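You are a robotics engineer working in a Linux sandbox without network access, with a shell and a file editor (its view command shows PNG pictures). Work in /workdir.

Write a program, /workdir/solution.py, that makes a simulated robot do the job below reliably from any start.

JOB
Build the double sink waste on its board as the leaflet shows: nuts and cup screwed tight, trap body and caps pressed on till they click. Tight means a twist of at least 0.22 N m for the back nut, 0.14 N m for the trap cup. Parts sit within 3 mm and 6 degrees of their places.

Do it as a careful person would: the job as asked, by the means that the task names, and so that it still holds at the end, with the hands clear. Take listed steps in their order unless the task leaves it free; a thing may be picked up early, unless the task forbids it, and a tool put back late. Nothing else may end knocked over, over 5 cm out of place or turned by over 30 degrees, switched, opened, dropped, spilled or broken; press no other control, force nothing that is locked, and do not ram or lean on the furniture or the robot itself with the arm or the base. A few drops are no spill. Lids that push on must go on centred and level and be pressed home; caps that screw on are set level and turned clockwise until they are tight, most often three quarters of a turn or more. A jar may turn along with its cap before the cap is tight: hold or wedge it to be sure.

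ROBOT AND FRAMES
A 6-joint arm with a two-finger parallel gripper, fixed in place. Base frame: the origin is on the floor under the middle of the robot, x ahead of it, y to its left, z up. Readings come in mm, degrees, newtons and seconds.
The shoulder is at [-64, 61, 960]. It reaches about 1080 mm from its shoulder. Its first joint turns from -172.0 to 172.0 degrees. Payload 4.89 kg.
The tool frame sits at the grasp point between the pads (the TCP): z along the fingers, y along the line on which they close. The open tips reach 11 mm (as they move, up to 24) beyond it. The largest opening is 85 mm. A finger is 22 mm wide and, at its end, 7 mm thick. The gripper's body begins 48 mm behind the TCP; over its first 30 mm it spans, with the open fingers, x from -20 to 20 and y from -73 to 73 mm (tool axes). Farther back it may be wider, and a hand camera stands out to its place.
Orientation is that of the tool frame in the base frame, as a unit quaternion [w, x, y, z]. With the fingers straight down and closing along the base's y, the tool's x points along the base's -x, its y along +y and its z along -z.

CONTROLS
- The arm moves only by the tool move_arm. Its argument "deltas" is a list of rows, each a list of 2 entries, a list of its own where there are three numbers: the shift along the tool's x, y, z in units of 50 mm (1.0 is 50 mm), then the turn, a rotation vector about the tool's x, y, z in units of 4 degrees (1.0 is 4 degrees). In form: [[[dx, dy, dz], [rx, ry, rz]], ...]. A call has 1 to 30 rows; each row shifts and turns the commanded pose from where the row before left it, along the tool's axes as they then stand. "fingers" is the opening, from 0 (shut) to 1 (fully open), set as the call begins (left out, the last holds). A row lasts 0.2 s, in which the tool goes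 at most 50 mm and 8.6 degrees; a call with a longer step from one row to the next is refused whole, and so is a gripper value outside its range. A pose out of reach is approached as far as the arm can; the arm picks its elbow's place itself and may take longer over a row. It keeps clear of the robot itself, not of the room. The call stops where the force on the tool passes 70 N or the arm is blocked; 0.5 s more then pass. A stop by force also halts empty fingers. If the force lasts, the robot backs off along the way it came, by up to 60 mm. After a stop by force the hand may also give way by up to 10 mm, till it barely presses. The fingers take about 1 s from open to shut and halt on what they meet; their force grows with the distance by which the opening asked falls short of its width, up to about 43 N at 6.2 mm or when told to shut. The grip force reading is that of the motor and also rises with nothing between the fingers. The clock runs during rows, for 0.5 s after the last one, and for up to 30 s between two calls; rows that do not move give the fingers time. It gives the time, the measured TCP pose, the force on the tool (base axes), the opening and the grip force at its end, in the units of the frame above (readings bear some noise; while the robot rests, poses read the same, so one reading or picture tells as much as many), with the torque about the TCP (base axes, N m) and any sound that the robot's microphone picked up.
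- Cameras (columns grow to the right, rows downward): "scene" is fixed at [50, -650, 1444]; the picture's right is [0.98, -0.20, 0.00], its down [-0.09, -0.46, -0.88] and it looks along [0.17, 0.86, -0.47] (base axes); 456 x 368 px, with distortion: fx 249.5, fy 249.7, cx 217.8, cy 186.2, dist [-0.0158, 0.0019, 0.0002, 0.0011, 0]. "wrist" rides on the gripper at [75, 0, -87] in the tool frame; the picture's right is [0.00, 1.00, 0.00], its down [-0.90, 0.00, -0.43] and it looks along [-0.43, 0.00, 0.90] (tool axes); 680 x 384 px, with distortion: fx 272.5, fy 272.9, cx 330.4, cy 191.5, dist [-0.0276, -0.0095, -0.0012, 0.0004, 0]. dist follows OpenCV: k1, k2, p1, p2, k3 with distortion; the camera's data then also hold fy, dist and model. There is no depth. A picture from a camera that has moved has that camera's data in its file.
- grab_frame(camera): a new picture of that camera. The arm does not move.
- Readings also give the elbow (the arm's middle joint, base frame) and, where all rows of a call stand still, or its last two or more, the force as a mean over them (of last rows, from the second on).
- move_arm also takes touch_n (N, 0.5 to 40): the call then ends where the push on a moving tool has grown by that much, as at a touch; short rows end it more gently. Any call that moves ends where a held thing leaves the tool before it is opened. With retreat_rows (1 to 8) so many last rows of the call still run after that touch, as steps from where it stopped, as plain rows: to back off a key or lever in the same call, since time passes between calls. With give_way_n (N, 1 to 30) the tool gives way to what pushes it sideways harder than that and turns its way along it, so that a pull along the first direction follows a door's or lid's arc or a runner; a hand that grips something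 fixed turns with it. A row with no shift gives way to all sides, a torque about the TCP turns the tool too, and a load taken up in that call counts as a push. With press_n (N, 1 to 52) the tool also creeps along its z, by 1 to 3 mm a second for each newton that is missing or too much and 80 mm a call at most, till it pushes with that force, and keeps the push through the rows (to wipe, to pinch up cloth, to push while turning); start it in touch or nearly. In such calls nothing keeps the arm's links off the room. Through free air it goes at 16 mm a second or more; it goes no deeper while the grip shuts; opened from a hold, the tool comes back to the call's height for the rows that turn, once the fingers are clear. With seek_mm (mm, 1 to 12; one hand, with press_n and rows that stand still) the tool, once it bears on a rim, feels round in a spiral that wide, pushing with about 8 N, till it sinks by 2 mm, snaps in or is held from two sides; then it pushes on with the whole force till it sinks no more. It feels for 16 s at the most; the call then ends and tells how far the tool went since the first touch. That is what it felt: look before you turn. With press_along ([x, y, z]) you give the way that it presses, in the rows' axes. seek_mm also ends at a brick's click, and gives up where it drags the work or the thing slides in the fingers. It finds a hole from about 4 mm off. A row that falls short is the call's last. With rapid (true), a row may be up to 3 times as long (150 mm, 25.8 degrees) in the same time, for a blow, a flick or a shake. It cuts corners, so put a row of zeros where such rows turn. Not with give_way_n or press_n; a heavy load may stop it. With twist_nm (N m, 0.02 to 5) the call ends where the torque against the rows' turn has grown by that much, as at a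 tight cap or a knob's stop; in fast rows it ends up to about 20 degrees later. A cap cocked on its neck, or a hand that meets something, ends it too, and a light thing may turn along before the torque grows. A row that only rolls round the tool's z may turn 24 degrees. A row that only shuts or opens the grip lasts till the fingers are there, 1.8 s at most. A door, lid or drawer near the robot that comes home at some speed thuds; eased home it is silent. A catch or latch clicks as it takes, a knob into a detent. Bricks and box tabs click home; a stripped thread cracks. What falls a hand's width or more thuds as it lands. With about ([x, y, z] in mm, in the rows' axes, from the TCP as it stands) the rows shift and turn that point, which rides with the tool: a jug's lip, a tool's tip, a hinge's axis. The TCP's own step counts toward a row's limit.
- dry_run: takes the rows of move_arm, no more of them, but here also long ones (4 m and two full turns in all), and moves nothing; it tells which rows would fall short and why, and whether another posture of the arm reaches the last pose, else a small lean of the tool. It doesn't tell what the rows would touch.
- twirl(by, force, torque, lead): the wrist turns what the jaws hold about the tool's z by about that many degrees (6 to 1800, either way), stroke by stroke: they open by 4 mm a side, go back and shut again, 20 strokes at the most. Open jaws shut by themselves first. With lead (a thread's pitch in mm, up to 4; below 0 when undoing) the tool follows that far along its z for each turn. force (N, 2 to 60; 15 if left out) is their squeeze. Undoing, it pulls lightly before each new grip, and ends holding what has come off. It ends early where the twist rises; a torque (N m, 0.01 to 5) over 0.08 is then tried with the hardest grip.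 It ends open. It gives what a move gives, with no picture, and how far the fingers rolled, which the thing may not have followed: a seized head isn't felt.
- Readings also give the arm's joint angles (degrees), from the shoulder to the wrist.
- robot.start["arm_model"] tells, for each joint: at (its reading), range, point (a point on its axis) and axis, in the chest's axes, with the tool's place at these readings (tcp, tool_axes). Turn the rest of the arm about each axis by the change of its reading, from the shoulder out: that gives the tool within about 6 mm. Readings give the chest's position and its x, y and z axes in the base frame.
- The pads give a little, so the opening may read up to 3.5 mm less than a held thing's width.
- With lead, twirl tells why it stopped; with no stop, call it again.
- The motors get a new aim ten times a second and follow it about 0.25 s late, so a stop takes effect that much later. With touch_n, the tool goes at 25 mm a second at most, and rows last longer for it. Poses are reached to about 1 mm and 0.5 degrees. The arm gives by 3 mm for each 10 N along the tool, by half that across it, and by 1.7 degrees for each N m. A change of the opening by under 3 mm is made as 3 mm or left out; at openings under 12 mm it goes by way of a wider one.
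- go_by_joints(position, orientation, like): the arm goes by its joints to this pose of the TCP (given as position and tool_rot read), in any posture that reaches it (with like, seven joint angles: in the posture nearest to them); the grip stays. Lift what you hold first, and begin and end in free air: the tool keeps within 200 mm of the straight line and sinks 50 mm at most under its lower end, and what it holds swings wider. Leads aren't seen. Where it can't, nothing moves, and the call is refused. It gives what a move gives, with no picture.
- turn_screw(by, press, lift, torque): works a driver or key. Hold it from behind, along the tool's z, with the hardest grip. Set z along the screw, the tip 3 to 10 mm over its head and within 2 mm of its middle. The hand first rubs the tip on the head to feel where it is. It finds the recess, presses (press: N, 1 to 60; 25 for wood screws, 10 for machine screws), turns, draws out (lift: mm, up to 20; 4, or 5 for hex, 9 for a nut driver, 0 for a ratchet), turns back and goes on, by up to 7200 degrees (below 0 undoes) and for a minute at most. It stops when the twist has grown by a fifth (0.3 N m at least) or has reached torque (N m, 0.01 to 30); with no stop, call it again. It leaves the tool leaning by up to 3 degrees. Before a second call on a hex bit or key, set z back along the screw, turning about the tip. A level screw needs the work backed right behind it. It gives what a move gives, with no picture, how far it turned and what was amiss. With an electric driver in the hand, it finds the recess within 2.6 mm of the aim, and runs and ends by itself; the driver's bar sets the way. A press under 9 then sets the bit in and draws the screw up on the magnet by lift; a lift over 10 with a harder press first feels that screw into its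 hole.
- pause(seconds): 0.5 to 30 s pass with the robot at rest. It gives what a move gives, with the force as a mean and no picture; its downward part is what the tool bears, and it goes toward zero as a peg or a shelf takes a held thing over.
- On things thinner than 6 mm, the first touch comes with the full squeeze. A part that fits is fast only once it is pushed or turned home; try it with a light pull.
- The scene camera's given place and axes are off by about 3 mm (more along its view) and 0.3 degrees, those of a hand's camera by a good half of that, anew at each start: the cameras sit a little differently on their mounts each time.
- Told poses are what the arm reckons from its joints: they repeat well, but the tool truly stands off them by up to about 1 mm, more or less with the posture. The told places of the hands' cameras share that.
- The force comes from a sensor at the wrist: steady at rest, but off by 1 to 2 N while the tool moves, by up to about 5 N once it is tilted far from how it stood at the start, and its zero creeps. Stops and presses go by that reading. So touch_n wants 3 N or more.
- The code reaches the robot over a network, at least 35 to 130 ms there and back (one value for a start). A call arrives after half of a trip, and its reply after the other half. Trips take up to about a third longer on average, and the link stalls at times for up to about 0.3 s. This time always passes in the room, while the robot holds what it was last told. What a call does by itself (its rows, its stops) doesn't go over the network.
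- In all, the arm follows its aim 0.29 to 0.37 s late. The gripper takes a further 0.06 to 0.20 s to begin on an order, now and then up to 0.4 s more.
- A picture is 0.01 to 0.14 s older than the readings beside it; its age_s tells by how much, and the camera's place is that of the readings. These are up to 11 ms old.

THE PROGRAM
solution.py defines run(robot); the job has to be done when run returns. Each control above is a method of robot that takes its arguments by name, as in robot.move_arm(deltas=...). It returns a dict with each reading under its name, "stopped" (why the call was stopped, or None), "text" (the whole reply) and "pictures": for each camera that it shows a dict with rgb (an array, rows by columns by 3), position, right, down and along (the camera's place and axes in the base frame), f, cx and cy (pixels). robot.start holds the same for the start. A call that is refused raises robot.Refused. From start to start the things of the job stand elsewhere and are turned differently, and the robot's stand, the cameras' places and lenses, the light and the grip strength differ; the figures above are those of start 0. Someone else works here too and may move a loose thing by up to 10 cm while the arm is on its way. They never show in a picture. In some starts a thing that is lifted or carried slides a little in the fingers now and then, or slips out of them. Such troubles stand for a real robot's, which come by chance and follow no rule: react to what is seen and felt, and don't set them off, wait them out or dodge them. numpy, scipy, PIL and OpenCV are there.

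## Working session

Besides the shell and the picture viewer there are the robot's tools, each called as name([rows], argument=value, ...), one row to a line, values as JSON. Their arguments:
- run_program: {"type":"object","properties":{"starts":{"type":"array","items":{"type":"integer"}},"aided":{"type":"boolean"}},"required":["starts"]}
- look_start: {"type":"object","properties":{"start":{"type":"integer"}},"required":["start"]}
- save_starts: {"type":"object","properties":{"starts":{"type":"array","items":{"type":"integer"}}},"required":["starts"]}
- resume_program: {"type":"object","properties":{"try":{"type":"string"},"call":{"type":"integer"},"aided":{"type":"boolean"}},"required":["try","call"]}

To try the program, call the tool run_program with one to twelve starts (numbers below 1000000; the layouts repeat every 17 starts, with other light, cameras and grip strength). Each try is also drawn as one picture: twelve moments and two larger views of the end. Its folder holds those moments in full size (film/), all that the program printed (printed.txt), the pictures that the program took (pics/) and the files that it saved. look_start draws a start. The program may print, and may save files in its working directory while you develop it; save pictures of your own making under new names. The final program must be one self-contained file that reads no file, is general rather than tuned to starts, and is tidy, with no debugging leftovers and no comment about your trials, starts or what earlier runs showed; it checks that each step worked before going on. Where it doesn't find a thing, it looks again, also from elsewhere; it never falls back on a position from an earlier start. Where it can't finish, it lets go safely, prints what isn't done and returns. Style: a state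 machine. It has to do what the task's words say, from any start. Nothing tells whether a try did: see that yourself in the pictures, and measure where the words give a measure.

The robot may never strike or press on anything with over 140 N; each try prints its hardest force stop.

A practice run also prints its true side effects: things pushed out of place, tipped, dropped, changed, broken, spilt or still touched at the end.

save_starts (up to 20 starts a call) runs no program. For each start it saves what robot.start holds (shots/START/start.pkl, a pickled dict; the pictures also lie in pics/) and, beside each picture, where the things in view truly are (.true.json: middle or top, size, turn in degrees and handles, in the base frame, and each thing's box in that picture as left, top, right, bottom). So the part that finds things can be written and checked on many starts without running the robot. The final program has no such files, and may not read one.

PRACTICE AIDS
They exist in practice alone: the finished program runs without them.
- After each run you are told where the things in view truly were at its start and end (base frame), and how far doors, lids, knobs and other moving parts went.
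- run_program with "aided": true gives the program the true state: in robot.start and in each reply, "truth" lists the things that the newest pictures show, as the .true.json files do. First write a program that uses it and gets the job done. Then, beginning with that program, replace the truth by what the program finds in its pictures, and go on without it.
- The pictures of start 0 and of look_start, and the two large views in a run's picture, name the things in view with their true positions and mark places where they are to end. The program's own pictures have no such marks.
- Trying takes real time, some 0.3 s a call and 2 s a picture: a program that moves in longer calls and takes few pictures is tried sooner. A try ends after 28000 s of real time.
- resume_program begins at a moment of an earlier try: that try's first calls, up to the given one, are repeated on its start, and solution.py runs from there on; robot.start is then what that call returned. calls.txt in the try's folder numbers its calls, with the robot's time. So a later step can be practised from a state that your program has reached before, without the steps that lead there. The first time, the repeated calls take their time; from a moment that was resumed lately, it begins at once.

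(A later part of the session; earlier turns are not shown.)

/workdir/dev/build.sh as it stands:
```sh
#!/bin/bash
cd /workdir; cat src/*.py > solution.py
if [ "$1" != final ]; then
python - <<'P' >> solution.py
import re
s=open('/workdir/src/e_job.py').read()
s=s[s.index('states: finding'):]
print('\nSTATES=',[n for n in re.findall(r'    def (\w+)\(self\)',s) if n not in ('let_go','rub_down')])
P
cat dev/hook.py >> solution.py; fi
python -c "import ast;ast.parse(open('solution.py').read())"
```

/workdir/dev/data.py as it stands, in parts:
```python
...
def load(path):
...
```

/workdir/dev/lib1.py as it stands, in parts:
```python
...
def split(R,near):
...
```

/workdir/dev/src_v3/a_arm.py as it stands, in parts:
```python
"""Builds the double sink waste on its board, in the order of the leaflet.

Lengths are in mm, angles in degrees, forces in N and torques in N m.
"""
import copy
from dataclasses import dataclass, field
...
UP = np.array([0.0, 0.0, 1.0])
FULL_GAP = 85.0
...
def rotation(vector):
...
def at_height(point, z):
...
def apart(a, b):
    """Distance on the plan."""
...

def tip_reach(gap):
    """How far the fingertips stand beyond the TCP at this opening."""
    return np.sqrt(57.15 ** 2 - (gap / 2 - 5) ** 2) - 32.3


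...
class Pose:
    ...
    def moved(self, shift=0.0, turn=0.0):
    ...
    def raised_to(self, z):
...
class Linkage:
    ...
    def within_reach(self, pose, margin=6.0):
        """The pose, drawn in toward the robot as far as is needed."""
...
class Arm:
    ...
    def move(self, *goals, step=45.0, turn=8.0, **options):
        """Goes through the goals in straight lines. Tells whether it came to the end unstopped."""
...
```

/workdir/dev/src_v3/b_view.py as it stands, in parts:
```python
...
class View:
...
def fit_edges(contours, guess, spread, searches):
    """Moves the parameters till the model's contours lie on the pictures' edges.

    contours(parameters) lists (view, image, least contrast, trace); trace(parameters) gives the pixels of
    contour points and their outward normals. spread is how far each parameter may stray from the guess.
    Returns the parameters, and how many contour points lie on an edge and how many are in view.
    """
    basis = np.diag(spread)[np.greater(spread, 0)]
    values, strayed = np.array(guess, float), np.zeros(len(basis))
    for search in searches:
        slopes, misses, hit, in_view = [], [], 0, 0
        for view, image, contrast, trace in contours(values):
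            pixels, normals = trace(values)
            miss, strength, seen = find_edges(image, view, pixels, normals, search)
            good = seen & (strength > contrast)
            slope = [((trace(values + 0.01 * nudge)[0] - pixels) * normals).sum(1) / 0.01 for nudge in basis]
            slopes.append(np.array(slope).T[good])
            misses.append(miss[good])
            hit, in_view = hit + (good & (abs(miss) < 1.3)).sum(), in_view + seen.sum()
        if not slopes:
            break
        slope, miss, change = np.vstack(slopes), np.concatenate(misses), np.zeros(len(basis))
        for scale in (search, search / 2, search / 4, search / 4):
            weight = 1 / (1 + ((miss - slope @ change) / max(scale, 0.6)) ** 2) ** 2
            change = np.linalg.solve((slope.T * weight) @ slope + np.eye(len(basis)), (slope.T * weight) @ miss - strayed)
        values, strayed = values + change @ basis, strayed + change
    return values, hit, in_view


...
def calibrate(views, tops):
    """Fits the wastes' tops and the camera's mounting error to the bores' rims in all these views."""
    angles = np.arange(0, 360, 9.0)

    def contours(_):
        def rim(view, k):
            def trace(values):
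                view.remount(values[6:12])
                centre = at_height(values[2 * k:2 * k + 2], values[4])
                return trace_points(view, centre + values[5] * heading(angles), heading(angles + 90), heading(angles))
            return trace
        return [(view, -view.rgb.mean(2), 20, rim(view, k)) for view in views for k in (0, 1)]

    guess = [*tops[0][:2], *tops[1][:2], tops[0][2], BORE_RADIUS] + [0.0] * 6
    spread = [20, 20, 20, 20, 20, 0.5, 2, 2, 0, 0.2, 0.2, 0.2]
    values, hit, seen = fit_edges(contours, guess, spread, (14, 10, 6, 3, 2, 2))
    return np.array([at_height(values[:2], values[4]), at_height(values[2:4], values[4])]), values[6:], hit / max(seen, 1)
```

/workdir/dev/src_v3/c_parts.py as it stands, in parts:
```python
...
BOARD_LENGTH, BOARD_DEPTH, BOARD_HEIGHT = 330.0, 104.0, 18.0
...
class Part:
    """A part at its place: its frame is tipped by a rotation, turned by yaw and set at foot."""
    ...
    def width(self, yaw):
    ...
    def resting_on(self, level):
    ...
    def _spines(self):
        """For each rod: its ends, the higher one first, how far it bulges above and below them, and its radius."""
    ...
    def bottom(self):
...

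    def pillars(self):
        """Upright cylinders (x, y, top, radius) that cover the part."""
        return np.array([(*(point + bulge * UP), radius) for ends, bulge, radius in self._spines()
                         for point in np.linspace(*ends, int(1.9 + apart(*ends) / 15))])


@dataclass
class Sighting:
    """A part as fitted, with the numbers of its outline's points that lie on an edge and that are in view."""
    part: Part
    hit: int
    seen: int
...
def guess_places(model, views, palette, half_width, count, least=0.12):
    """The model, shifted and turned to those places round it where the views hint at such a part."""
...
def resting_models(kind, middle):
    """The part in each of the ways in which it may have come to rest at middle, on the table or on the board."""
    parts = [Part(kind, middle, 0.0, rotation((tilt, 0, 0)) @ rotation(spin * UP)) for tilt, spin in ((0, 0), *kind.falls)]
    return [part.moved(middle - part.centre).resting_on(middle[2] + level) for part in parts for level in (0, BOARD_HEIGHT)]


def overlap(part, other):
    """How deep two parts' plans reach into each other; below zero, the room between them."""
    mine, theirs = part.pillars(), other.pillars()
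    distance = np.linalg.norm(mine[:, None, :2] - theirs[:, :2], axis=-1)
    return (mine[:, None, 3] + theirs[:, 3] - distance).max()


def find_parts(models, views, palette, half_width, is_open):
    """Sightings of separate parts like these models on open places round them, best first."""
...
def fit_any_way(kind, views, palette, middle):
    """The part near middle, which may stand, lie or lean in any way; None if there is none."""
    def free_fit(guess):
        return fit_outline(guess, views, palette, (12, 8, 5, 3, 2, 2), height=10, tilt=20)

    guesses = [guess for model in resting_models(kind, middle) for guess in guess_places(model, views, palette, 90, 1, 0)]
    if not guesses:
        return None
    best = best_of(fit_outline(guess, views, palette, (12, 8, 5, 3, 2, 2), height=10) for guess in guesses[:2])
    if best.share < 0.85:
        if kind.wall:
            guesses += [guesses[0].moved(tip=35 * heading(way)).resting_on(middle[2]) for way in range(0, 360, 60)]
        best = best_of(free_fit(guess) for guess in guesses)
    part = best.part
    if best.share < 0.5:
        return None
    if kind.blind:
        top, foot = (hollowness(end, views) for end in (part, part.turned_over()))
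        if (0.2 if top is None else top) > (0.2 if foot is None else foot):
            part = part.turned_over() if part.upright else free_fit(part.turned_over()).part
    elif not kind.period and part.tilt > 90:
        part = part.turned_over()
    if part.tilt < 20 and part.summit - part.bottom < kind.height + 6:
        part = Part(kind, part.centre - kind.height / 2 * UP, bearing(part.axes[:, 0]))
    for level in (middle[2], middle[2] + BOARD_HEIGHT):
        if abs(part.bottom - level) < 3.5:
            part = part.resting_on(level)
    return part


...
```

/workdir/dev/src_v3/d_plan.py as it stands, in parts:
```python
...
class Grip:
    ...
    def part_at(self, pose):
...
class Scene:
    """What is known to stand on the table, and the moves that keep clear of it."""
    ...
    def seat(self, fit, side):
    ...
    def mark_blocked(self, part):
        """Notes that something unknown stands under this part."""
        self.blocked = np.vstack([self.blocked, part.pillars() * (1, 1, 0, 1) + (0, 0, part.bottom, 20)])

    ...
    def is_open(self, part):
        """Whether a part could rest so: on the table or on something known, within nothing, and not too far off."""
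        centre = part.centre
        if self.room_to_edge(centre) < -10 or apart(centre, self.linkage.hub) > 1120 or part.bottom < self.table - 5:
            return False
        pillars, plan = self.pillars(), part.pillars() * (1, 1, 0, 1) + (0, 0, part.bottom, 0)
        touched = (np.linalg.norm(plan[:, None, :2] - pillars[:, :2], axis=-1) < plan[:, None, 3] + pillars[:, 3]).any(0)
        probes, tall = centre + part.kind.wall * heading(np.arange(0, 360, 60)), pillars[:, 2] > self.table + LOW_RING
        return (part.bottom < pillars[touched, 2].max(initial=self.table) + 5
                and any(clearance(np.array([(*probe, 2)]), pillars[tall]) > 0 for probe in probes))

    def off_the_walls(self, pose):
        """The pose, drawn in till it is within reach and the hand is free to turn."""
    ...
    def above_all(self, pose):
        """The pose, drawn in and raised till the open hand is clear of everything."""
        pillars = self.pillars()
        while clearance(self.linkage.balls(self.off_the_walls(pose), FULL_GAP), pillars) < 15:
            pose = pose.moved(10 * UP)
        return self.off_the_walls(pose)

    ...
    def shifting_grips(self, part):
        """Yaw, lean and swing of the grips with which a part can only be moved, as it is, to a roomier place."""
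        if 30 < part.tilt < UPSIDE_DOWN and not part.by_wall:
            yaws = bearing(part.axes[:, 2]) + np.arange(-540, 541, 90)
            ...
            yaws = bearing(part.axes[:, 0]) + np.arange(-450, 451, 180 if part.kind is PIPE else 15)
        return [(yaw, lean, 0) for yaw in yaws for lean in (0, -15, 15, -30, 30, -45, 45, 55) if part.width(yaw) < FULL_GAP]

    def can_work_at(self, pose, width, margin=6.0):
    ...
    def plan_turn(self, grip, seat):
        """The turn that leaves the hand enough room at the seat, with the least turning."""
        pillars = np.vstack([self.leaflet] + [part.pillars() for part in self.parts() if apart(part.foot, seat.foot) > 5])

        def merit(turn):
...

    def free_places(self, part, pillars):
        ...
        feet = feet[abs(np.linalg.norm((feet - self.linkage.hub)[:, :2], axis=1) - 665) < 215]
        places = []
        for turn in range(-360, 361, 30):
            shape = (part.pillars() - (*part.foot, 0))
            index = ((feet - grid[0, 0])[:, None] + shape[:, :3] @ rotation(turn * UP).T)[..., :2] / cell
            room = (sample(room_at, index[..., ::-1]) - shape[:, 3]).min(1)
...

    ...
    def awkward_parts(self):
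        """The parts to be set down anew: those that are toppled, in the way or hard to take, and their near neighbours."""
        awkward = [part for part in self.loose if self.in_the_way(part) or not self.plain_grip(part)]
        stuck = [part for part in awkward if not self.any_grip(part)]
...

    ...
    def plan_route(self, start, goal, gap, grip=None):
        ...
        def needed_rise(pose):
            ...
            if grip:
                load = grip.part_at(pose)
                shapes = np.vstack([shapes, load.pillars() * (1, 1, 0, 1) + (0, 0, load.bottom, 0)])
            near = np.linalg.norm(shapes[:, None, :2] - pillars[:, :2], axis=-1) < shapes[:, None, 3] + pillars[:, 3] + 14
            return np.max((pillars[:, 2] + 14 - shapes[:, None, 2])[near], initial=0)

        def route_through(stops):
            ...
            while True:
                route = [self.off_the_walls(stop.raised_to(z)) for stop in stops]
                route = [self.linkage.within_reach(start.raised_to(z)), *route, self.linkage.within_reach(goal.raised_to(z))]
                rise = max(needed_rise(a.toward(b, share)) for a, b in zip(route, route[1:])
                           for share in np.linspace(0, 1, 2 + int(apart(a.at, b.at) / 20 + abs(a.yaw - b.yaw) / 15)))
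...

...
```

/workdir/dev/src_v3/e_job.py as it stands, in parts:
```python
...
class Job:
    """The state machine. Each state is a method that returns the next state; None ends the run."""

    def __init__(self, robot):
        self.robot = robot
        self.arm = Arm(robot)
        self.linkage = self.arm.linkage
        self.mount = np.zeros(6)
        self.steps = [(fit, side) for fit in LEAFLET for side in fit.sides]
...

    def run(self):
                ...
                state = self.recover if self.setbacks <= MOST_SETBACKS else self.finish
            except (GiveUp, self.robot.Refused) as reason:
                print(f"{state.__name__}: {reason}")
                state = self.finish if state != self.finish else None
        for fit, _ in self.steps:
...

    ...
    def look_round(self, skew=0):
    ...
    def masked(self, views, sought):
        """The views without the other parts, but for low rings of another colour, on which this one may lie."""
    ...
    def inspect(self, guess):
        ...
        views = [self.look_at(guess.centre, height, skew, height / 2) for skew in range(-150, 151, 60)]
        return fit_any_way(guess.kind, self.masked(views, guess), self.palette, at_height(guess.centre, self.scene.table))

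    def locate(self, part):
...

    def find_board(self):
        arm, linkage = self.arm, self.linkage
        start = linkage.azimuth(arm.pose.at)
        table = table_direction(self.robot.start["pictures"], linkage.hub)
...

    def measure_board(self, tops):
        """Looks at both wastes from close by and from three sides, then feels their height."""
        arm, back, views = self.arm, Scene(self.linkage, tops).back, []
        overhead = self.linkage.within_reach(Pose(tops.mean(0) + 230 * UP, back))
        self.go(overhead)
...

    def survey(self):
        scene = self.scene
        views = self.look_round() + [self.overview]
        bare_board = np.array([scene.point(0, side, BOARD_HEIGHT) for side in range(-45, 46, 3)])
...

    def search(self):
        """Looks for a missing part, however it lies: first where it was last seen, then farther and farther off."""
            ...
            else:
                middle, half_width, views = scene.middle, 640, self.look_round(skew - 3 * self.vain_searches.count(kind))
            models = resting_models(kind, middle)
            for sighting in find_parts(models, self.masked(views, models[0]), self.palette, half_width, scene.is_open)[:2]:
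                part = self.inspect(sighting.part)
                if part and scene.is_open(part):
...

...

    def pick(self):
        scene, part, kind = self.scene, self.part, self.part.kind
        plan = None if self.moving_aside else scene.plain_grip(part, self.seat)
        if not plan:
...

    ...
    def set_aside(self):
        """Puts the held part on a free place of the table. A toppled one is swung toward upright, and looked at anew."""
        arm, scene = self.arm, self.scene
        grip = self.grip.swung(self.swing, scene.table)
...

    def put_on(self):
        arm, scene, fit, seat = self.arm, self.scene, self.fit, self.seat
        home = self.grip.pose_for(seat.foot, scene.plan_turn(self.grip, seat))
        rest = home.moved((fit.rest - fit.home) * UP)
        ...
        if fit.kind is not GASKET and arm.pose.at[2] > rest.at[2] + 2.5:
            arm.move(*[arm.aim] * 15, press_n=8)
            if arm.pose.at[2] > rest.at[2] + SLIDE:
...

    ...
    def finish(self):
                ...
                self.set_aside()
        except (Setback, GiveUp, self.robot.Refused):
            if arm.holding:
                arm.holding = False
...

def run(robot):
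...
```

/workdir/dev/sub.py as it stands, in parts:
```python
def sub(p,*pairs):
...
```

```bash
cd /workdir && python - <<'P'
import sys; sys.path.insert(0,'dev')
from sub import sub
sub('src/a_arm.py',
('''"""Builds the double sink waste on its board, in the order of the leaflet.

Lengths are in mm, angles in degrees, forces in N and torques in N m.
"""''','''"""Builds the double sink waste on its board, in the order of the leaflet.

The board and the parts are found by fitting their outlines to pictures of the wrist camera; each part is
checked by touch once it is on. Lengths are in mm, angles in degrees, forces in N and torques in N m.
"""'''),
('''def tip_reach(gap):''','''def plan_gaps(these, those):
    """Room on the plan between each of these discs and each of those, all given as rows of x, y, z and radius."""
    return np.linalg.norm(these[:, None, :2] - those[:, :2], axis=-1) - these[:, None, 3] - those[:, 3]


def tip_reach(gap):'''))
sub('src/b_view.py',
('''            weight = 1 / (1 + ((miss - slope @ change) / max(scale, 0.6)) ** 2) ** 2
            change = np.linalg.solve((slope.T * weight) @ slope + np.eye(len(basis)), (slope.T * weight) @ miss - strayed)
''','''            weighted = slope.T / (1 + ((miss - slope @ change) / max(scale, 0.6)) ** 2) ** 2
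            change = np.linalg.solve(weighted @ slope + np.eye(len(basis)), weighted @ miss - strayed)
'''),
('''    return np.array([at_height(values[:2], values[4]), at_height(values[2:4], values[4])]), values[6:], hit / max(seen, 1)
''','''    tops = np.array([at_height(values[:2], values[4]), at_height(values[2:4], values[4])])
    return tops, values[6:], hit / max(seen, 1)
'''))
sub('src/c_parts.py',
('''    parts = [Part(kind, middle, 0.0, rotation((tilt, 0, 0)) @ rotation(spin * UP)) for tilt, spin in ((0, 0), *kind.falls)]
    return [part.moved(middle - part.centre).resting_on(middle[2] + level) for part in parts for level in (0, BOARD_HEIGHT)]
''','''    parts = [Part(kind, middle, 0.0, rotation((tilt, 0, 0)) @ rotation(spin * UP))
             for tilt, spin in ((0, 0), *kind.falls)]
    return [part.moved(middle - part.centre).resting_on(middle[2] + level)
            for part in parts for level in (0, BOARD_HEIGHT)]
'''),
('''    guesses = [guess for model in resting_models(kind, middle) for guess in guess_places(model, views, palette, 90, 1, 0)]
''','''    guesses = [guess for model in resting_models(kind, middle)
               for guess in guess_places(model, views, palette, 90, 1, 0)]
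'''),
('''    mine, theirs = part.pillars(), other.pillars()
    distance = np.linalg.norm(mine[:, None, :2] - theirs[:, :2], axis=-1)
    return (mine[:, None, 3] + theirs[:, 3] - distance).max()
''','''    return -plan_gaps(part.pillars(), other.pillars()).min()
'''),
('''    def pillars(self):
        """Upright cylinders (x, y, top, radius) that cover the part."""
        return np.array([(*(point + bulge * UP), radius) for ends, bulge, radius in self._spines()
                         for point in np.linspace(*ends, int(1.9 + apart(*ends) / 15))])
''','''    def pillars(self):
        """Upright cylinders (x, y, top, radius) that cover the part."""
        return np.array([(*(point + bulge * UP), radius) for ends, bulge, radius in self._spines()
                         for point in np.linspace(*ends, int(1.9 + apart(*ends) / 15))])

    def footprint(self):
        """Discs (x, y, z, radius) that cover the part's plan, at the level of its bottom."""
        discs = self.pillars()
        discs[:, 2] = self.bottom
        return discs
'''))
sub('src/d_plan.py',
('''        pillars, plan = self.pillars(), part.pillars() * (1, 1, 0, 1) + (0, 0, part.bottom, 0)
        touched = (np.linalg.norm(plan[:, None, :2] - pillars[:, :2], axis=-1) < plan[:, None, 3] + pillars[:, 3]).any(0)
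''','''        pillars = self.pillars()
        touched = (plan_gaps(part.footprint(), pillars) < 0).any(0)
'''),
("part.pillars() * (1, 1, 0, 1) + (0, 0, part.bottom, 20)])","part.footprint() + (0, 0, 0, 20)])"),
('''        return [(yaw, lean, 0) for yaw in yaws for lean in (0, -15, 15, -30, 30, -45, 45, 55) if part.width(yaw) < FULL_GAP]
''','''        leans = (0, -15, 15, -30, 30, -45, 45, 55)
        return [(yaw, lean, 0) for yaw in yaws for lean in leans if part.width(yaw) < FULL_GAP]
'''),
('''        pillars = np.vstack([self.leaflet] + [part.pillars() for part in self.parts() if apart(part.foot, seat.foot) > 5])
''','''        beside = [part for part in self.parts() if apart(part.foot, seat.foot) > 5]
        pillars = np.vstack([self.leaflet] + [part.pillars() for part in beside])
'''),
('''        """The parts to be set down anew: those that are toppled, in the way or hard to take, and their near neighbours."""
''','''        """The parts to be set down anew: those that are toppled, in the way or hard to take, or hem such a one in."""
'''),
('''                load = grip.part_at(pose)
                shapes = np.vstack([shapes, load.pillars() * (1, 1, 0, 1) + (0, 0, load.bottom, 0)])
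            near = np.linalg.norm(shapes[:, None, :2] - pillars[:, :2], axis=-1) < shapes[:, None, 3] + pillars[:, 3] + 14
''','''                shapes = np.vstack([shapes, grip.part_at(pose).footprint()])
            near = plan_gaps(shapes, pillars) < 14
'''),
('''                route = [self.off_the_walls(stop.raised_to(z)) for stop in stops]
                route = [self.linkage.within_reach(start.raised_to(z)), *route, self.linkage.within_reach(goal.raised_to(z))]
''','''                first, last = (self.linkage.within_reach(end.raised_to(z)) for end in (start, goal))
                route = [first, *(self.off_the_walls(stop.raised_to(z)) for stop in stops), last]
'''),
("            shape = (part.pillars() - (*part.foot, 0))\n",""),
("        places = []\n        for turn in range(-360, 361, 30):","        shape, places = part.pillars() - (*part.foot, 0), []\n        for turn in range(-360, 361, 30):"))
sub('src/e_job.py',
('''    """The state machine. Each state is a method that returns the next state; None ends the run."""
''','''    """The state machine. Each state is a method that returns the next state; None ends the run.

    find_board -> survey -> choose -> pick -> put_on -> (screw | square_outlet) -> check -> choose ... -> finish
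    choose calls search for a missing part, and pick leads to set_aside for a part that has to be set down anew.
    A Setback leads to recover, and from there to take_off if the part may be on its seat.
    """
'''),
('''            except (GiveUp, self.robot.Refused) as reason:
                print(f"{state.__name__}: {reason}")
''','''            except Exception as reason:     # a GiveUp, a refused call or any other fault
                print(f"{state.__name__}: {reason}")
'''),
('''        return fit_any_way(guess.kind, self.masked(views, guess), self.palette, at_height(guess.centre, self.scene.table))
''','''        middle = at_height(guess.centre, self.scene.table)
        return fit_any_way(guess.kind, self.masked(views, guess), self.palette, middle)
'''),
('''                middle, half_width, views = scene.middle, 640, self.look_round(skew - 3 * self.vain_searches.count(kind))
            models = resting_models(kind, middle)
            for sighting in find_parts(models, self.masked(views, models[0]), self.palette, half_width, scene.is_open)[:2]:
''','''                middle, half_width = scene.middle, 640
                views = self.look_round(skew - 3 * self.vain_searches.count(kind))
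            models = resting_models(kind, middle)
            sightings = find_parts(models, self.masked(views, models[0]), self.palette, half_width, scene.is_open)
            for sighting in sightings[:2]:
'''),
('''        """Puts the held part on a free place of the table. A toppled one is swung toward upright, and looked at anew."""
''','''        """Puts the held part on a free place. A toppled one is swung toward upright, and then looked at anew."""
'''),
("        arm, back, views = self.arm, Scene(self.linkage, tops).back, []\n","        back, views = Scene(self.linkage, tops).back, []\n"),
("arm.move(*[arm.aim] * 15, press_n=8)","arm.move(*[arm.aim] * 25, press_n=8)"),
('''    def find_board(self):
''','''    def find_board(self):
        """Looks down on the table from one place after another, till the two wastes are seen."""
'''),
('''    def survey(self):
''','''    def survey(self):
        """Finds the leaflet, the table's edge and the loose parts."""
'''),
('''    def pick(self):
''','''    def pick(self):
        """Takes the chosen part, after two looks from above that tell whether it is still there."""
'''),
('''    def put_on(self):
''','''    def put_on(self):
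        """Lowers the held part onto its seat. If it hangs, it is pushed; if it stays on a rim, it feels its way in."""
'''),
('''        except (Setback, GiveUp, self.robot.Refused):
            if arm.holding:''','''        except Exception as reason:
            print(f"set_aside: {reason}")
            if arm.holding:'''))
P
dev/build.sh final; awk 'length>120{print FILENAME":"FNR": "length": "$0}' src/*.py; export OMP_NUM_THREADS=1 OPENBLAS_NUM_THREADS=1; (timeout 550 python /tmp/pl.py 0 2>&1 | tail -6) & (timeout 550 python /tmp/sv.py 1 2>&1 | tail -12 | cut -c1-200); wait
```

```text
    gas r62 +0 gas r28 +0 nut r29 +0 nut r28 +0 rin r48 +0 rin r25 +0 pip r68 +0 cap r21 +0 cap r50 +0 bod r32 +0 tub r50 +0 cup r117 +0
14 9s 
    gas r61 +0 gas r54 +0 nut r27 +0 nut r27 +0 rin r69 +0 rin r127 +0 pip r65 +0 cap r92 +0 cap r26 +0 bod r85 +0 tub r27 +0 cup r25 +0
16 8s 
    back nut way=False (-135, 20) room 72 from [117. 337.] to [-40. 320.] z 838 n5 0.1s
    gas r67 +0 gas r37 +0 nut r27 +0 nut r25 +0 rin r29 +0 rin r37 +0 pip r74 +0 cap r37 +0 cap r2 +0 bod r54 +0 tub r90 +0 cup r27 +0
032_start55 16s 
032_start57 15s body 0.66 [xcup0.56] [xcup0.53] [xcap0.43]
033_start60 17s pipe 0.76
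033_start62 17s pipe 0.70
033_start64 17s pipe 0.85 [xbody0.51] [xcup0.52] [xcup0.51]
033_start66 15s pipe 0.78 body 0.68 [xcup0.61]
034_start55 19s 
034_start58 17s pipe 0.83 body 0.74 [xcup0.57] seal ring!!4
035_start52 16s pipe 0.78 [xbody0.48]
035_start63 16s pipe 0.76 [xcup0.53]
035_start66 14s pipe 0.80 body 0.69 [xcup0.62] [xcap0.43]
035_start68 18s [xcup0.60] [xgask0.46]
```

```bash
cd /workdir && dev/build.sh && df -h /workdir | tail -1
```

```text
/dev/vda        252G  8.7G   73G  11% /
```

run_program(starts=[101,102,103,105,106,107,108,109,110,111,112,113])

```text
start 101: the program ran to its end; ended at 806 s after 404 calls; force stops 0; side effects: none; picture: runs/046_start101/film.png
truly, at the start (base frame, mm): twin pipe middle [818.0, 306.0, 766.0], turned -86.0 degrees; gasket middle [564.0, 406.0, 724.0], turned -167.0 degrees; seal ring middle [743.0, 564.0, 724.0], turned -178.0 degrees; gasket middle [795.0, 58.0, 724.0], turned 121.0 degrees; seal ring middle [892.0, 37.0, 724.0], turned 174.0 degrees; dip tube middle [572.0, 26.0, 743.0], turned 143.0 degrees; back nut middle [827.0, 637.0, 727.0], turned -108.0 degrees; blanking cap middle [641.0, 452.0, 729.0], turned -12.0 degrees; back nut middle [603.0, 107.0, 727.0], turned 163.0 degrees; blanking cap middle [602.0, 194.0, 729.0], turned 111.0 degrees; trap body middle [638.0, 522.0, 754.0], turned -98.0 degrees; trap cup middle [697.0, 73.0, 744.0], turned 121.0 degrees
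truly, at the end (base frame, mm): twin pipe middle [710.0, 300.0, 821.0], turned -90.0 degrees; gasket middle [710.0, 410.0, 746.0], turned 99.0 degrees; back nut middle [710.0, 410.0, 757.0], turned -88.0 degrees; blanking cap middle [710.0, 368.0, 855.0], turned -14.0 degrees; back nut middle [710.0, 190.0, 757.0], turned 153.0 degrees; blanking cap middle [710.0, 232.0, 855.0], turned 110.0 degrees; trap body middle [725.0, 299.0, 880.0], turned -92.0 degrees; trap cup middle [710.0, 300.0, 927.0], turned 120.0 degrees; leaflet middle [982.0, 312.0, 853.0], turned -90.0 degrees
calls 404 time 805.7 cpu 53

start 102: the program ran to its end; ended at 760 s after 383 calls; force stops 0; side effects: none; picture: runs/046_start102/film.png
truly, at the start (base frame, mm): twin pipe middle [774.0, 421.0, 766.0], turned 81.0 degrees; gasket middle [577.0, 579.0, 724.0], turned -27.0 degrees; seal ring middle [516.0, 422.0, 724.0], turned 39.0 degrees; gasket middle [548.0, 332.0, 724.0], turned -91.0 degrees; seal ring middle [528.0, 249.0, 724.0], turned -83.0 degrees; dip tube middle [745.0, 224.0, 743.0], turned -25.0 degrees; back nut middle [597.0, 719.0, 727.0], turned 105.0 degrees; blanking cap middle [572.0, 500.0, 729.0], turned 117.0 degrees; back nut middle [592.0, 93.0, 727.0], turned 155.0 degrees; blanking cap middle [672.0, 143.0, 729.0], turned -117.0 degrees; trap body middle [751.0, 634.0, 754.0], turned -166.0 degrees; trap cup middle [830.0, 121.0, 744.0], turned -150.0 degrees
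truly, at the end (base frame, mm): twin pipe middle [660.0, 400.0, 821.0], turned 90.0 degrees; gasket middle [660.0, 510.0, 746.0], turned -26.0 degrees; seal ring middle [660.0, 511.0, 771.0], turned 40.0 degrees; gasket middle [660.0, 290.0, 746.0], turned -87.0 degrees; back nut middle [660.0, 510.0, 757.0], turned 98.0 degrees; blanking cap middle [660.0, 468.0, 855.0], turned 117.0 degrees; back nut middle [660.0, 290.0, 757.0], turned 145.0 degrees; blanking cap middle [660.0, 332.0, 855.0], turned -117.0 degrees; trap body middle [675.0, 400.0, 880.0], turned -90.0 degrees; trap cup middle [660.0, 400.0, 927.0], turned -150.0 degrees; leaflet middle [934.0, 400.0, 853.0], turned -90.0 degrees
calls 383 time 760.0 cpu 51

start 103: the program ran to its end; ended at 914 s after 444 calls; force stops 0; side effects: none; picture: runs/046_start103/film.png
truly, at the start (base frame, mm): twin pipe middle [818.0, 317.0, 766.0], turned -84.0 degrees; gasket middle [705.0, 644.0, 724.0], turned -173.0 degrees; seal ring middle [568.0, 660.0, 724.0], turned 21.0 degrees; gasket middle [635.0, 87.0, 724.0], turned -167.0 degrees; seal ring middle [607.0, 176.0, 724.0], turned -151.0 degrees; dip tube middle [612.0, 249.0, 743.0], turned -147.0 degrees; back nut middle [686.0, 565.0, 727.0], turned -86.0 degrees; blanking cap middle [621.0, 426.0, 729.0], turned 112.0 degrees; back nut middle [774.0, 122.0, 727.0], turned -112.0 degrees; blanking cap middle [575.0, 535.0, 729.0], turned -18.0 degrees; trap body middle [818.0, 648.0, 754.0], turned 105.0 degrees; trap cup middle [831.0, 3.0, 744.0], turned 51.0 degrees
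truly, at the end (base frame, mm): twin pipe middle [710.0, 350.0, 821.0], turned -90.0 degrees; gasket middle [710.0, 460.0, 746.0], turned -171.0 degrees; seal ring middle [710.0, 460.0, 771.0], turned 21.0 degrees; gasket middle [710.0, 240.0, 746.0], turned -157.0 degrees; back nut middle [710.0, 460.0, 757.0], turned -95.0 degrees; blanking cap middle [709.0, 282.0, 856.0], turned 113.0 degrees; back nut middle [710.0, 240.0, 757.0], turned -119.0 degrees; blanking cap middle [710.0, 418.0, 855.0], turned -19.0 degrees; trap body middle [725.0, 350.0, 880.0], turned -90.0 degrees; trap cup middle [710.0, 350.0, 927.0], turned 48.0 degrees; leaflet middle [979.0, 349.0, 853.0], turned -89.0 degrees
put_on: the part slipped out of the fingers
pick: the back nut is not where it was
calls 444 time 914.2 cpu 67

start 105: the program ran to its end; ended at 763 s after 398 calls; force stops 0; side effects: none; picture: runs/046_start105/film.png
truly, at the start (base frame, mm): twin pipe middle [824.0, 246.0, 766.0], turned -85.0 degrees; gasket middle [588.0, 139.0, 724.0], turned -56.0 degrees; seal ring middle [722.0, 561.0, 724.0], turned 53.0 degrees; gasket middle [805.0, -23.0, 724.0], turned -10.0 degrees; seal ring middle [566.0, 43.0, 724.0], turned -22.0 degrees; dip tube middle [558.0, -56.0, 743.0], turned 33.0 degrees; back nut middle [612.0, 459.0, 727.0], turned -168.0 degrees; blanking cap middle [549.0, 292.0, 729.0], turned 142.0 degrees; back nut middle [790.0, -123.0, 727.0], turned -131.0 degrees; blanking cap middle [605.0, 217.0, 729.0], turned -21.0 degrees; trap body middle [854.0, 478.0, 754.0], turned 54.0 degrees; trap cup middle [666.0, -40.0, 744.0], turned 108.0 degrees
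truly, at the end (base frame, mm): twin pipe middle [710.0, 200.0, 821.0], turned -90.0 degrees; gasket middle [710.0, 90.0, 746.0], turned -68.0 degrees; back nut middle [710.0, 90.0, 757.0], turned -173.0 degrees; blanking cap middle [709.0, 132.0, 856.0], turned 142.0 degrees; back nut middle [710.0, 310.0, 757.0], turned -138.0 degrees; blanking cap middle [710.0, 268.0, 855.0], turned -21.0 degrees; trap body middle [725.0, 200.0, 880.0], turned -91.0 degrees; trap cup middle [710.0, 200.0, 927.0], turned 108.0 degrees; leaflet middle [984.0, 200.0, 853.0], turned -90.0 degrees
calls 398 time 762.5 cpu 54

start 106: the program ran to its end; ended at 812 s after 405 calls; force stops 0; side effects: none; picture: runs/046_start106/film.png
truly, at the start (base frame, mm): twin pipe middle [821.0, 256.0, 766.0], turned -90.0 degrees; gasket middle [599.0, 540.0, 724.0], turned -9.0 degrees; seal ring middle [578.0, 245.0, 724.0], turned -29.0 degrees; gasket middle [601.0, 386.0, 724.0], turned 9.0 degrees; seal ring middle [708.0, -73.0, 724.0], turned -69.0 degrees; dip tube middle [800.0, 86.0, 743.0], turned -114.0 degrees; back nut middle [680.0, 606.0, 727.0], turned -90.0 degrees; blanking cap middle [610.0, 148.0, 729.0], turned -60.0 degrees; back nut middle [814.0, -27.0, 727.0], turned -15.0 degrees; blanking cap middle [703.0, 450.0, 729.0], turned -169.0 degrees; trap body middle [786.0, 511.0, 754.0], turned 51.0 degrees; trap cup middle [918.0, -11.0, 744.0], turned 18.0 degrees
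truly, at the end (base frame, mm): twin pipe middle [710.0, 250.0, 821.0], turned -90.0 degrees; back nut middle [710.0, 360.0, 757.0], turned -99.0 degrees; blanking cap middle [710.0, 182.0, 855.0], turned -61.0 degrees; back nut middle [710.0, 140.0, 757.0], turned -24.0 degrees; blanking cap middle [710.0, 318.0, 855.0], turned -170.0 degrees; trap body middle [725.0, 250.0, 880.0], turned -91.0 degrees; trap cup middle [710.0, 250.0, 927.0], turned 17.0 degrees; leaflet middle [976.0, 285.0, 853.0], turned -91.0 degrees
pick: the seal ring is not where it was
calls 405 time 811.7 cpu 54

start 107: the program ran to its end; ended at 734 s after 375 calls; force stops 0; side effects: none; picture: runs/046_start107/film.png
truly, at the start (base frame, mm): twin pipe middle [724.0, 231.0, 766.0], turned -95.0 degrees; gasket middle [478.0, 422.0, 724.0], turned 94.0 degrees; seal ring middle [512.0, 531.0, 724.0], turned -135.0 degrees; gasket middle [645.0, -105.0, 724.0], turned -113.0 degrees; seal ring middle [471.0, 88.0, 724.0], turned 163.0 degrees; dip tube middle [490.0, 233.0, 743.0], turned 124.0 degrees; back nut middle [602.0, 537.0, 727.0], turned 73.0 degrees; blanking cap middle [446.0, 313.0, 729.0], turned -31.0 degrees; back nut middle [826.0, -60.0, 727.0], turned -135.0 degrees; blanking cap middle [691.0, 25.0, 729.0], turned -9.0 degrees; trap body middle [771.0, 553.0, 754.0], turned -97.0 degrees; trap cup middle [616.0, 7.0, 744.0], turned -133.0 degrees
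truly, at the end (base frame, mm): twin pipe middle [610.0, 250.0, 821.0], turned -90.0 degrees; back nut middle [610.0, 140.0, 757.0], turned 62.0 degrees; blanking cap middle [610.0, 182.0, 855.0], turned -32.0 degrees; back nut middle [610.0, 360.0, 757.0], turned -145.0 degrees; blanking cap middle [610.0, 318.0, 855.0], turned -9.0 degrees; trap body middle [625.0, 250.0, 880.0], turned -90.0 degrees; trap cup middle [610.0, 250.0, 927.0], turned -134.0 degrees; leaflet middle [884.0, 250.0, 853.0], turned -90.0 degrees
calls 375 time 734.5 cpu 51

start 108: the program ran to its end; ended at 867 s after 443 calls; force stops 0; side effects: none; picture: runs/046_start108/film.png
truly, at the start (base frame, mm): twin pipe middle [605.0, 365.0, 766.0], turned 4.0 degrees; gasket middle [722.0, 536.0, 724.0], turned -109.0 degrees; seal ring middle [448.0, 457.0, 724.0], turned 126.0 degrees; gasket middle [782.0, -51.0, 724.0], turned -37.0 degrees; seal ring middle [507.0, 286.0, 724.0], turned -176.0 degrees; dip tube middle [830.0, 32.0, 743.0], turned -124.0 degrees; back nut middle [782.0, 633.0, 727.0], turned 31.0 degrees; blanking cap middle [505.0, 170.0, 729.0], turned -30.0 degrees; back nut middle [557.0, 86.0, 727.0], turned 178.0 degrees; blanking cap middle [719.0, 185.0, 729.0], turned -27.0 degrees; trap body middle [595.0, 679.0, 754.0], turned 41.0 degrees; trap cup middle [681.0, 65.0, 744.0], turned -126.0 degrees
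truly, at the end (base frame, mm): twin pipe middle [610.0, 300.0, 821.0], turned -90.0 degrees; gasket middle [610.0, 410.0, 746.0], turned -110.0 degrees; gasket middle [610.0, 190.0, 746.0], turned -39.0 degrees; back nut middle [610.0, 410.0, 757.0], turned 52.0 degrees; blanking cap middle [610.0, 232.0, 856.0], turned -30.0 degrees; back nut middle [610.0, 190.0, 757.0], turned 171.0 degrees; blanking cap middle [610.0, 368.0, 855.0], turned -47.0 degrees; trap body middle [625.0, 300.0, 880.0], turned -90.0 degrees; trap cup middle [610.0, 300.0, 927.0], turned -127.0 degrees; leaflet middle [876.0, 293.0, 853.0], turned -89.0 degrees
pick: the gasket is not where it was
calls 443 time 867.1 cpu 61

start 109: the program ran to its end; ended at 837 s after 407 calls; force stops 0; side effects: none; picture: runs/046_start109/film.png
truly, at the start (base frame, mm): twin pipe middle [865.0, 415.0, 766.0], turned -89.0 degrees; gasket middle [601.0, 541.0, 724.0], turned 38.0 degrees; seal ring middle [650.0, 725.0, 724.0], turned -164.0 degrees; gasket middle [692.0, 100.0, 724.0], turned 2.0 degrees; seal ring middle [581.0, 189.0, 724.0], turned -62.0 degrees; dip tube middle [877.0, -1.0, 743.0], turned 108.0 degrees; back nut middle [700.0, 586.0, 727.0], turned 155.0 degrees; blanking cap middle [630.0, 323.0, 729.0], turned -21.0 degrees; back nut middle [637.0, -20.0, 727.0], turned 132.0 degrees; blanking cap middle [634.0, 401.0, 729.0], turned 18.0 degrees; trap body middle [822.0, 671.0, 754.0], turned 94.0 degrees; trap cup middle [762.0, 9.0, 744.0], turned -97.0 degrees
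truly, at the end (base frame, mm): twin pipe middle [760.0, 350.0, 821.0], turned -90.0 degrees; gasket middle [760.0, 460.0, 746.0], turned 42.0 degrees; seal ring middle [760.0, 460.0, 771.0], turned -164.0 degrees; back nut middle [760.0, 460.0, 757.0], turned 145.0 degrees; blanking cap middle [760.0, 282.0, 855.0], turned -21.0 degrees; back nut middle [760.0, 240.0, 757.0], turned 122.0 degrees; blanking cap middle [760.0, 418.0, 855.0], turned 18.0 degrees; trap body middle [775.0, 350.0, 880.0], turned -90.0 degrees; trap cup middle [760.0, 350.0, 927.0], turned -97.0 degrees; leaflet middle [1034.0, 350.0, 853.0], turned -90.0 degrees
calls 407 time 836.6 cpu 56

start 110: the program ran to its end; ended at 827 s after 399 calls; force stops 0; side effects: none; picture: runs/046_start110/film.png
truly, at the start (base frame, mm): twin pipe middle [828.0, 265.0, 766.0], turned -83.0 degrees; gasket middle [578.0, 360.0, 724.0], turned -150.0 degrees; seal ring middle [623.0, 512.0, 724.0], turned 21.0 degrees; gasket middle [776.0, -63.0, 724.0], turned 60.0 degrees; seal ring middle [593.0, 201.0, 724.0], turned 158.0 degrees; dip tube middle [750.0, 64.0, 743.0], turned -121.0 degrees; back nut middle [749.0, 522.0, 727.0], turned 105.0 degrees; blanking cap middle [527.0, 156.0, 729.0], turned 71.0 degrees; back nut middle [829.0, 37.0, 727.0], turned -18.0 degrees; blanking cap middle [581.0, 100.0, 729.0], turned -35.0 degrees; trap body middle [724.0, 653.0, 754.0], turned 127.0 degrees; trap cup middle [572.0, -10.0, 744.0], turned -113.0 degrees
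truly, at the end (base frame, mm): twin pipe middle [710.0, 300.0, 821.0], turned -90.0 degrees; gasket middle [710.0, 190.0, 746.0], turned -147.0 degrees; seal ring middle [710.0, 410.0, 771.0], turned 20.0 degrees; gasket middle [709.0, 410.0, 746.0], turned 58.0 degrees; seal ring middle [710.0, 190.0, 771.0], turned 158.0 degrees; back nut middle [710.0, 410.0, 757.0], turned 95.0 degrees; blanking cap middle [710.0, 232.0, 855.0], turned 71.0 degrees; back nut middle [710.0, 190.0, 757.0], turned -27.0 degrees; blanking cap middle [710.0, 367.0, 856.0], turned -36.0 degrees; trap body middle [725.0, 300.0, 880.0], turned -90.0 degrees; trap cup middle [710.0, 300.0, 927.0], turned -113.0 degrees; leaflet middle [984.0, 300.0, 853.0], turned -90.0 degrees
calls 399 time 826.9 cpu 55

start 111: the program ran to its end; ended at 823 s after 394 calls; force stops 0; side effects: none; picture: runs/046_start111/film.png
truly, at the start (base frame, mm): twin pipe middle [587.0, -568.0, 766.0], turned -138.0 degrees; gasket middle [719.0, -189.0, 724.0], turned -47.0 degrees; seal ring middle [443.0, -388.0, 724.0], turned -149.0 degrees; gasket middle [294.0, -503.0, 724.0], turned 144.0 degrees; seal ring middle [238.0, -766.0, 724.0], turned 20.0 degrees; dip tube middle [237.0, -593.0, 743.0], turned -168.0 degrees; back nut middle [771.0, -402.0, 727.0], turned 36.0 degrees; blanking cap middle [388.0, -474.0, 729.0], turned -30.0 degrees; back nut middle [140.0, -718.0, 727.0], turned -28.0 degrees; blanking cap middle [568.0, -245.0, 729.0], turned 48.0 degrees; trap body middle [621.0, -346.0, 754.0], turned -158.0 degrees; trap cup middle [402.0, -740.0, 744.0], turned 135.0 degrees
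truly, at the end (base frame, mm): twin pipe middle [502.0, -502.0, 821.0], turned -135.0 degrees; back nut middle [580.0, -424.0, 757.0], turned 27.0 degrees; blanking cap middle [550.0, -454.0, 855.0], turned -30.0 degrees; back nut middle [424.0, -580.0, 757.0], turned -39.0 degrees; blanking cap middle [454.0, -550.0, 855.0], turned 48.0 degrees; trap body middle [512.0, -513.0, 880.0], turned -135.0 degrees; trap cup middle [502.0, -502.0, 927.0], turned 135.0 degrees; leaflet middle [645.0, -737.0, 853.0], turned -134.0 degrees
calls 394 time 823.4 cpu 57

start 112: the program ran to its end; ended at 891 s after 429 calls; force stops 0; side effects: none; picture: runs/046_start112/film.png
truly, at the start (base frame, mm): twin pipe middle [835.0, 399.0, 766.0], turned 95.0 degrees; gasket middle [717.0, 782.0, 724.0], turned 92.0 degrees; seal ring middle [560.0, 650.0, 724.0], turned -116.0 degrees; gasket middle [583.0, 545.0, 724.0], turned -131.0 degrees; seal ring middle [717.0, 118.0, 724.0], turned -171.0 degrees; dip tube middle [629.0, 102.0, 743.0], turned 95.0 degrees; back nut middle [721.0, 648.0, 727.0], turned -179.0 degrees; blanking cap middle [574.0, 423.0, 729.0], turned -4.0 degrees; back nut middle [552.0, 57.0, 727.0], turned -95.0 degrees; blanking cap middle [610.0, 335.0, 729.0], turned -14.0 degrees; trap body middle [869.0, 677.0, 754.0], turned 115.0 degrees; trap cup middle [840.0, 174.0, 744.0], turned -173.0 degrees
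truly, at the end (base frame, mm): twin pipe middle [710.0, 400.0, 821.0], turned 90.0 degrees; gasket middle [710.0, 290.0, 746.0], turned 87.0 degrees; seal ring middle [710.0, 510.0, 771.0], turned -116.0 degrees; gasket middle [709.0, 510.0, 746.0], turned -133.0 degrees; back nut middle [710.0, 510.0, 757.0], turned 173.0 degrees; blanking cap middle [710.0, 468.0, 855.0], turned -5.0 degrees; back nut middle [710.0, 290.0, 757.0], turned -106.0 degrees; blanking cap middle [710.0, 332.0, 855.0], turned -14.0 degrees; trap body middle [725.0, 399.0, 880.0], turned -91.0 degrees; trap cup middle [710.0, 400.0, 927.0], turned -173.0 degrees; leaflet middle [984.0, 400.0, 853.0], turned -90.0 degrees
calls 429 time 891.2 cpu 61

start 113: the program ran to its end; ended at 903 s after 440 calls; force stops 0; side effects: none; picture: runs/046_start113/film.png
truly, at the start (base frame, mm): twin pipe middle [879.0, 242.0, 766.0], turned -85.0 degrees; gasket middle [674.0, 620.0, 724.0], turned 97.0 degrees; seal ring middle [580.0, 433.0, 724.0], turned -46.0 degrees; gasket middle [701.0, -33.0, 724.0], turned 8.0 degrees; seal ring middle [622.0, -39.0, 724.0], turned -12.0 degrees; dip tube middle [719.0, -161.0, 743.0], turned 31.0 degrees; back nut middle [790.0, 456.0, 727.0], turned 66.0 degrees; blanking cap middle [674.0, 125.0, 729.0], turned 176.0 degrees; back nut middle [632.0, 284.0, 727.0], turned -39.0 degrees; blanking cap middle [791.0, -63.0, 729.0], turned 175.0 degrees; trap body middle [930.0, 589.0, 754.0], turned 45.0 degrees; trap cup middle [890.0, 52.0, 744.0], turned -172.0 degrees
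truly, at the end (base frame, mm): twin pipe middle [760.0, 250.0, 821.0], turned -90.0 degrees; gasket middle [759.0, 360.0, 746.0], turned 98.0 degrees; seal ring middle [760.0, 360.0, 771.0], turned -47.0 degrees; gasket middle [760.0, 140.0, 746.0], turned 14.0 degrees; back nut middle [760.0, 360.0, 757.0], turned 57.0 degrees; blanking cap middle [760.0, 182.0, 855.0], turned 174.0 degrees; back nut middle [760.0, 140.0, 757.0], turned -50.0 degrees; blanking cap middle [760.0, 318.0, 855.0], turned 175.0 degrees; trap body middle [775.0, 250.0, 880.0], turned -90.0 degrees; trap cup middle [760.0, 250.0, 927.0], turned -172.0 degrees; leaflet middle [1034.0, 250.0, 853.0], turned -90.0 degrees
put_on: the part slipped out of the fingers
calls 440 time 903.4 cpu 61
```

```bash
cd /workdir && cat > /tmp/audit.py <<'P'
import glob,re,sys,collections,numpy as np
tw=collections.defaultdict(list); sh=collections.defaultdict(list); att=collections.defaultdict(collections.Counter); fmax=[]; odd=[]; heard=collections.Counter(); clicks=collections.defaultdict(list)
for f in sorted(sum((glob.glob(f'runs/{r}_*/trace.txt') for r in sys.argv[1:]),[])):
    L=open(f).read().split('\n'); blocks=[]; 
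    for l in L:
        if l.startswith('== '): blocks.append((l,[]))
        elif blocks: blocks[-1][1].append(l)
    m=0
    for h,b in blocks:
        st=h.split()[1]; k=' '.join(h.split()[2:4]) if 'gasket' not in h else 'gasket'
        for l in b:
            x=re.search(r'F \[(.*?)\]',l)
            if x: m=max(m,np.linalg.norm([float(v) for v in x.group(1).split()]))
            x=re.search(r"'heard': '(.*?)'",l)
            if x: heard[(st,k,x.group(1))]+=1
        if st=='screw':
            mz=[float(re.search(r'Mz (\S+)',l).group(1)) for l in b if ' Mz ' in l]; tw[k].append(max(mz))
        if st=='pick' and not any('!!' in l for l in b):
            sh[k]+= [float(l.split()[-1]) for l in b if l.startswith('   fit')]
        if st=='check': att[k][sum('-> feel_top' in l for l in b)]+=1
    fmax.append(m)
print('max force',max(fmax).round(1))
for k,v in tw.items(): print('twist',k,len(v),min(v),max(v))
for k,v in sh.items(): print('share',k,np.percentile(v,[0,5,50]).round(2))
for k,v in att.items(): print('feels',k,dict(v))
print(dict(heard))
P
python /tmp/audit.py 044 045 046
```

```text
max force 29.0
twist back nut 54 0.49 0.83
twist trap cup 27 0.4 1.04
share gasket [0.47 0.62 0.86]
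share back nut [0.79 0.9  0.95]
share seal ring [0.64 0.78 0.86]
share twin pipe [0.47 0.52 0.71]
share blanking cap [0.67 0.79 0.95]
share trap body [0.83 0.88 1.  ]
share dip tube [0.72 0.77 0.92]
share trap cup [0.59 0.65 0.86]
feels gasket {3: 46, 1: 7, 5: 1}
feels back nut {1: 54}
feels seal ring {1: 54}
feels twin pipe {1: 27}
feels blanking cap {1: 54}
feels trap body {1: 27}
feels dip tube {1: 27}
feels trap cup {1: 27}
{('check', 'blanking cap', 'snap'): 40, ('check', 'trap body', 'snap'): 27, ('put_on', 'blanking cap', 'snap'): 14, ('put_on', 'twin pipe', 'thud'): 1}
```

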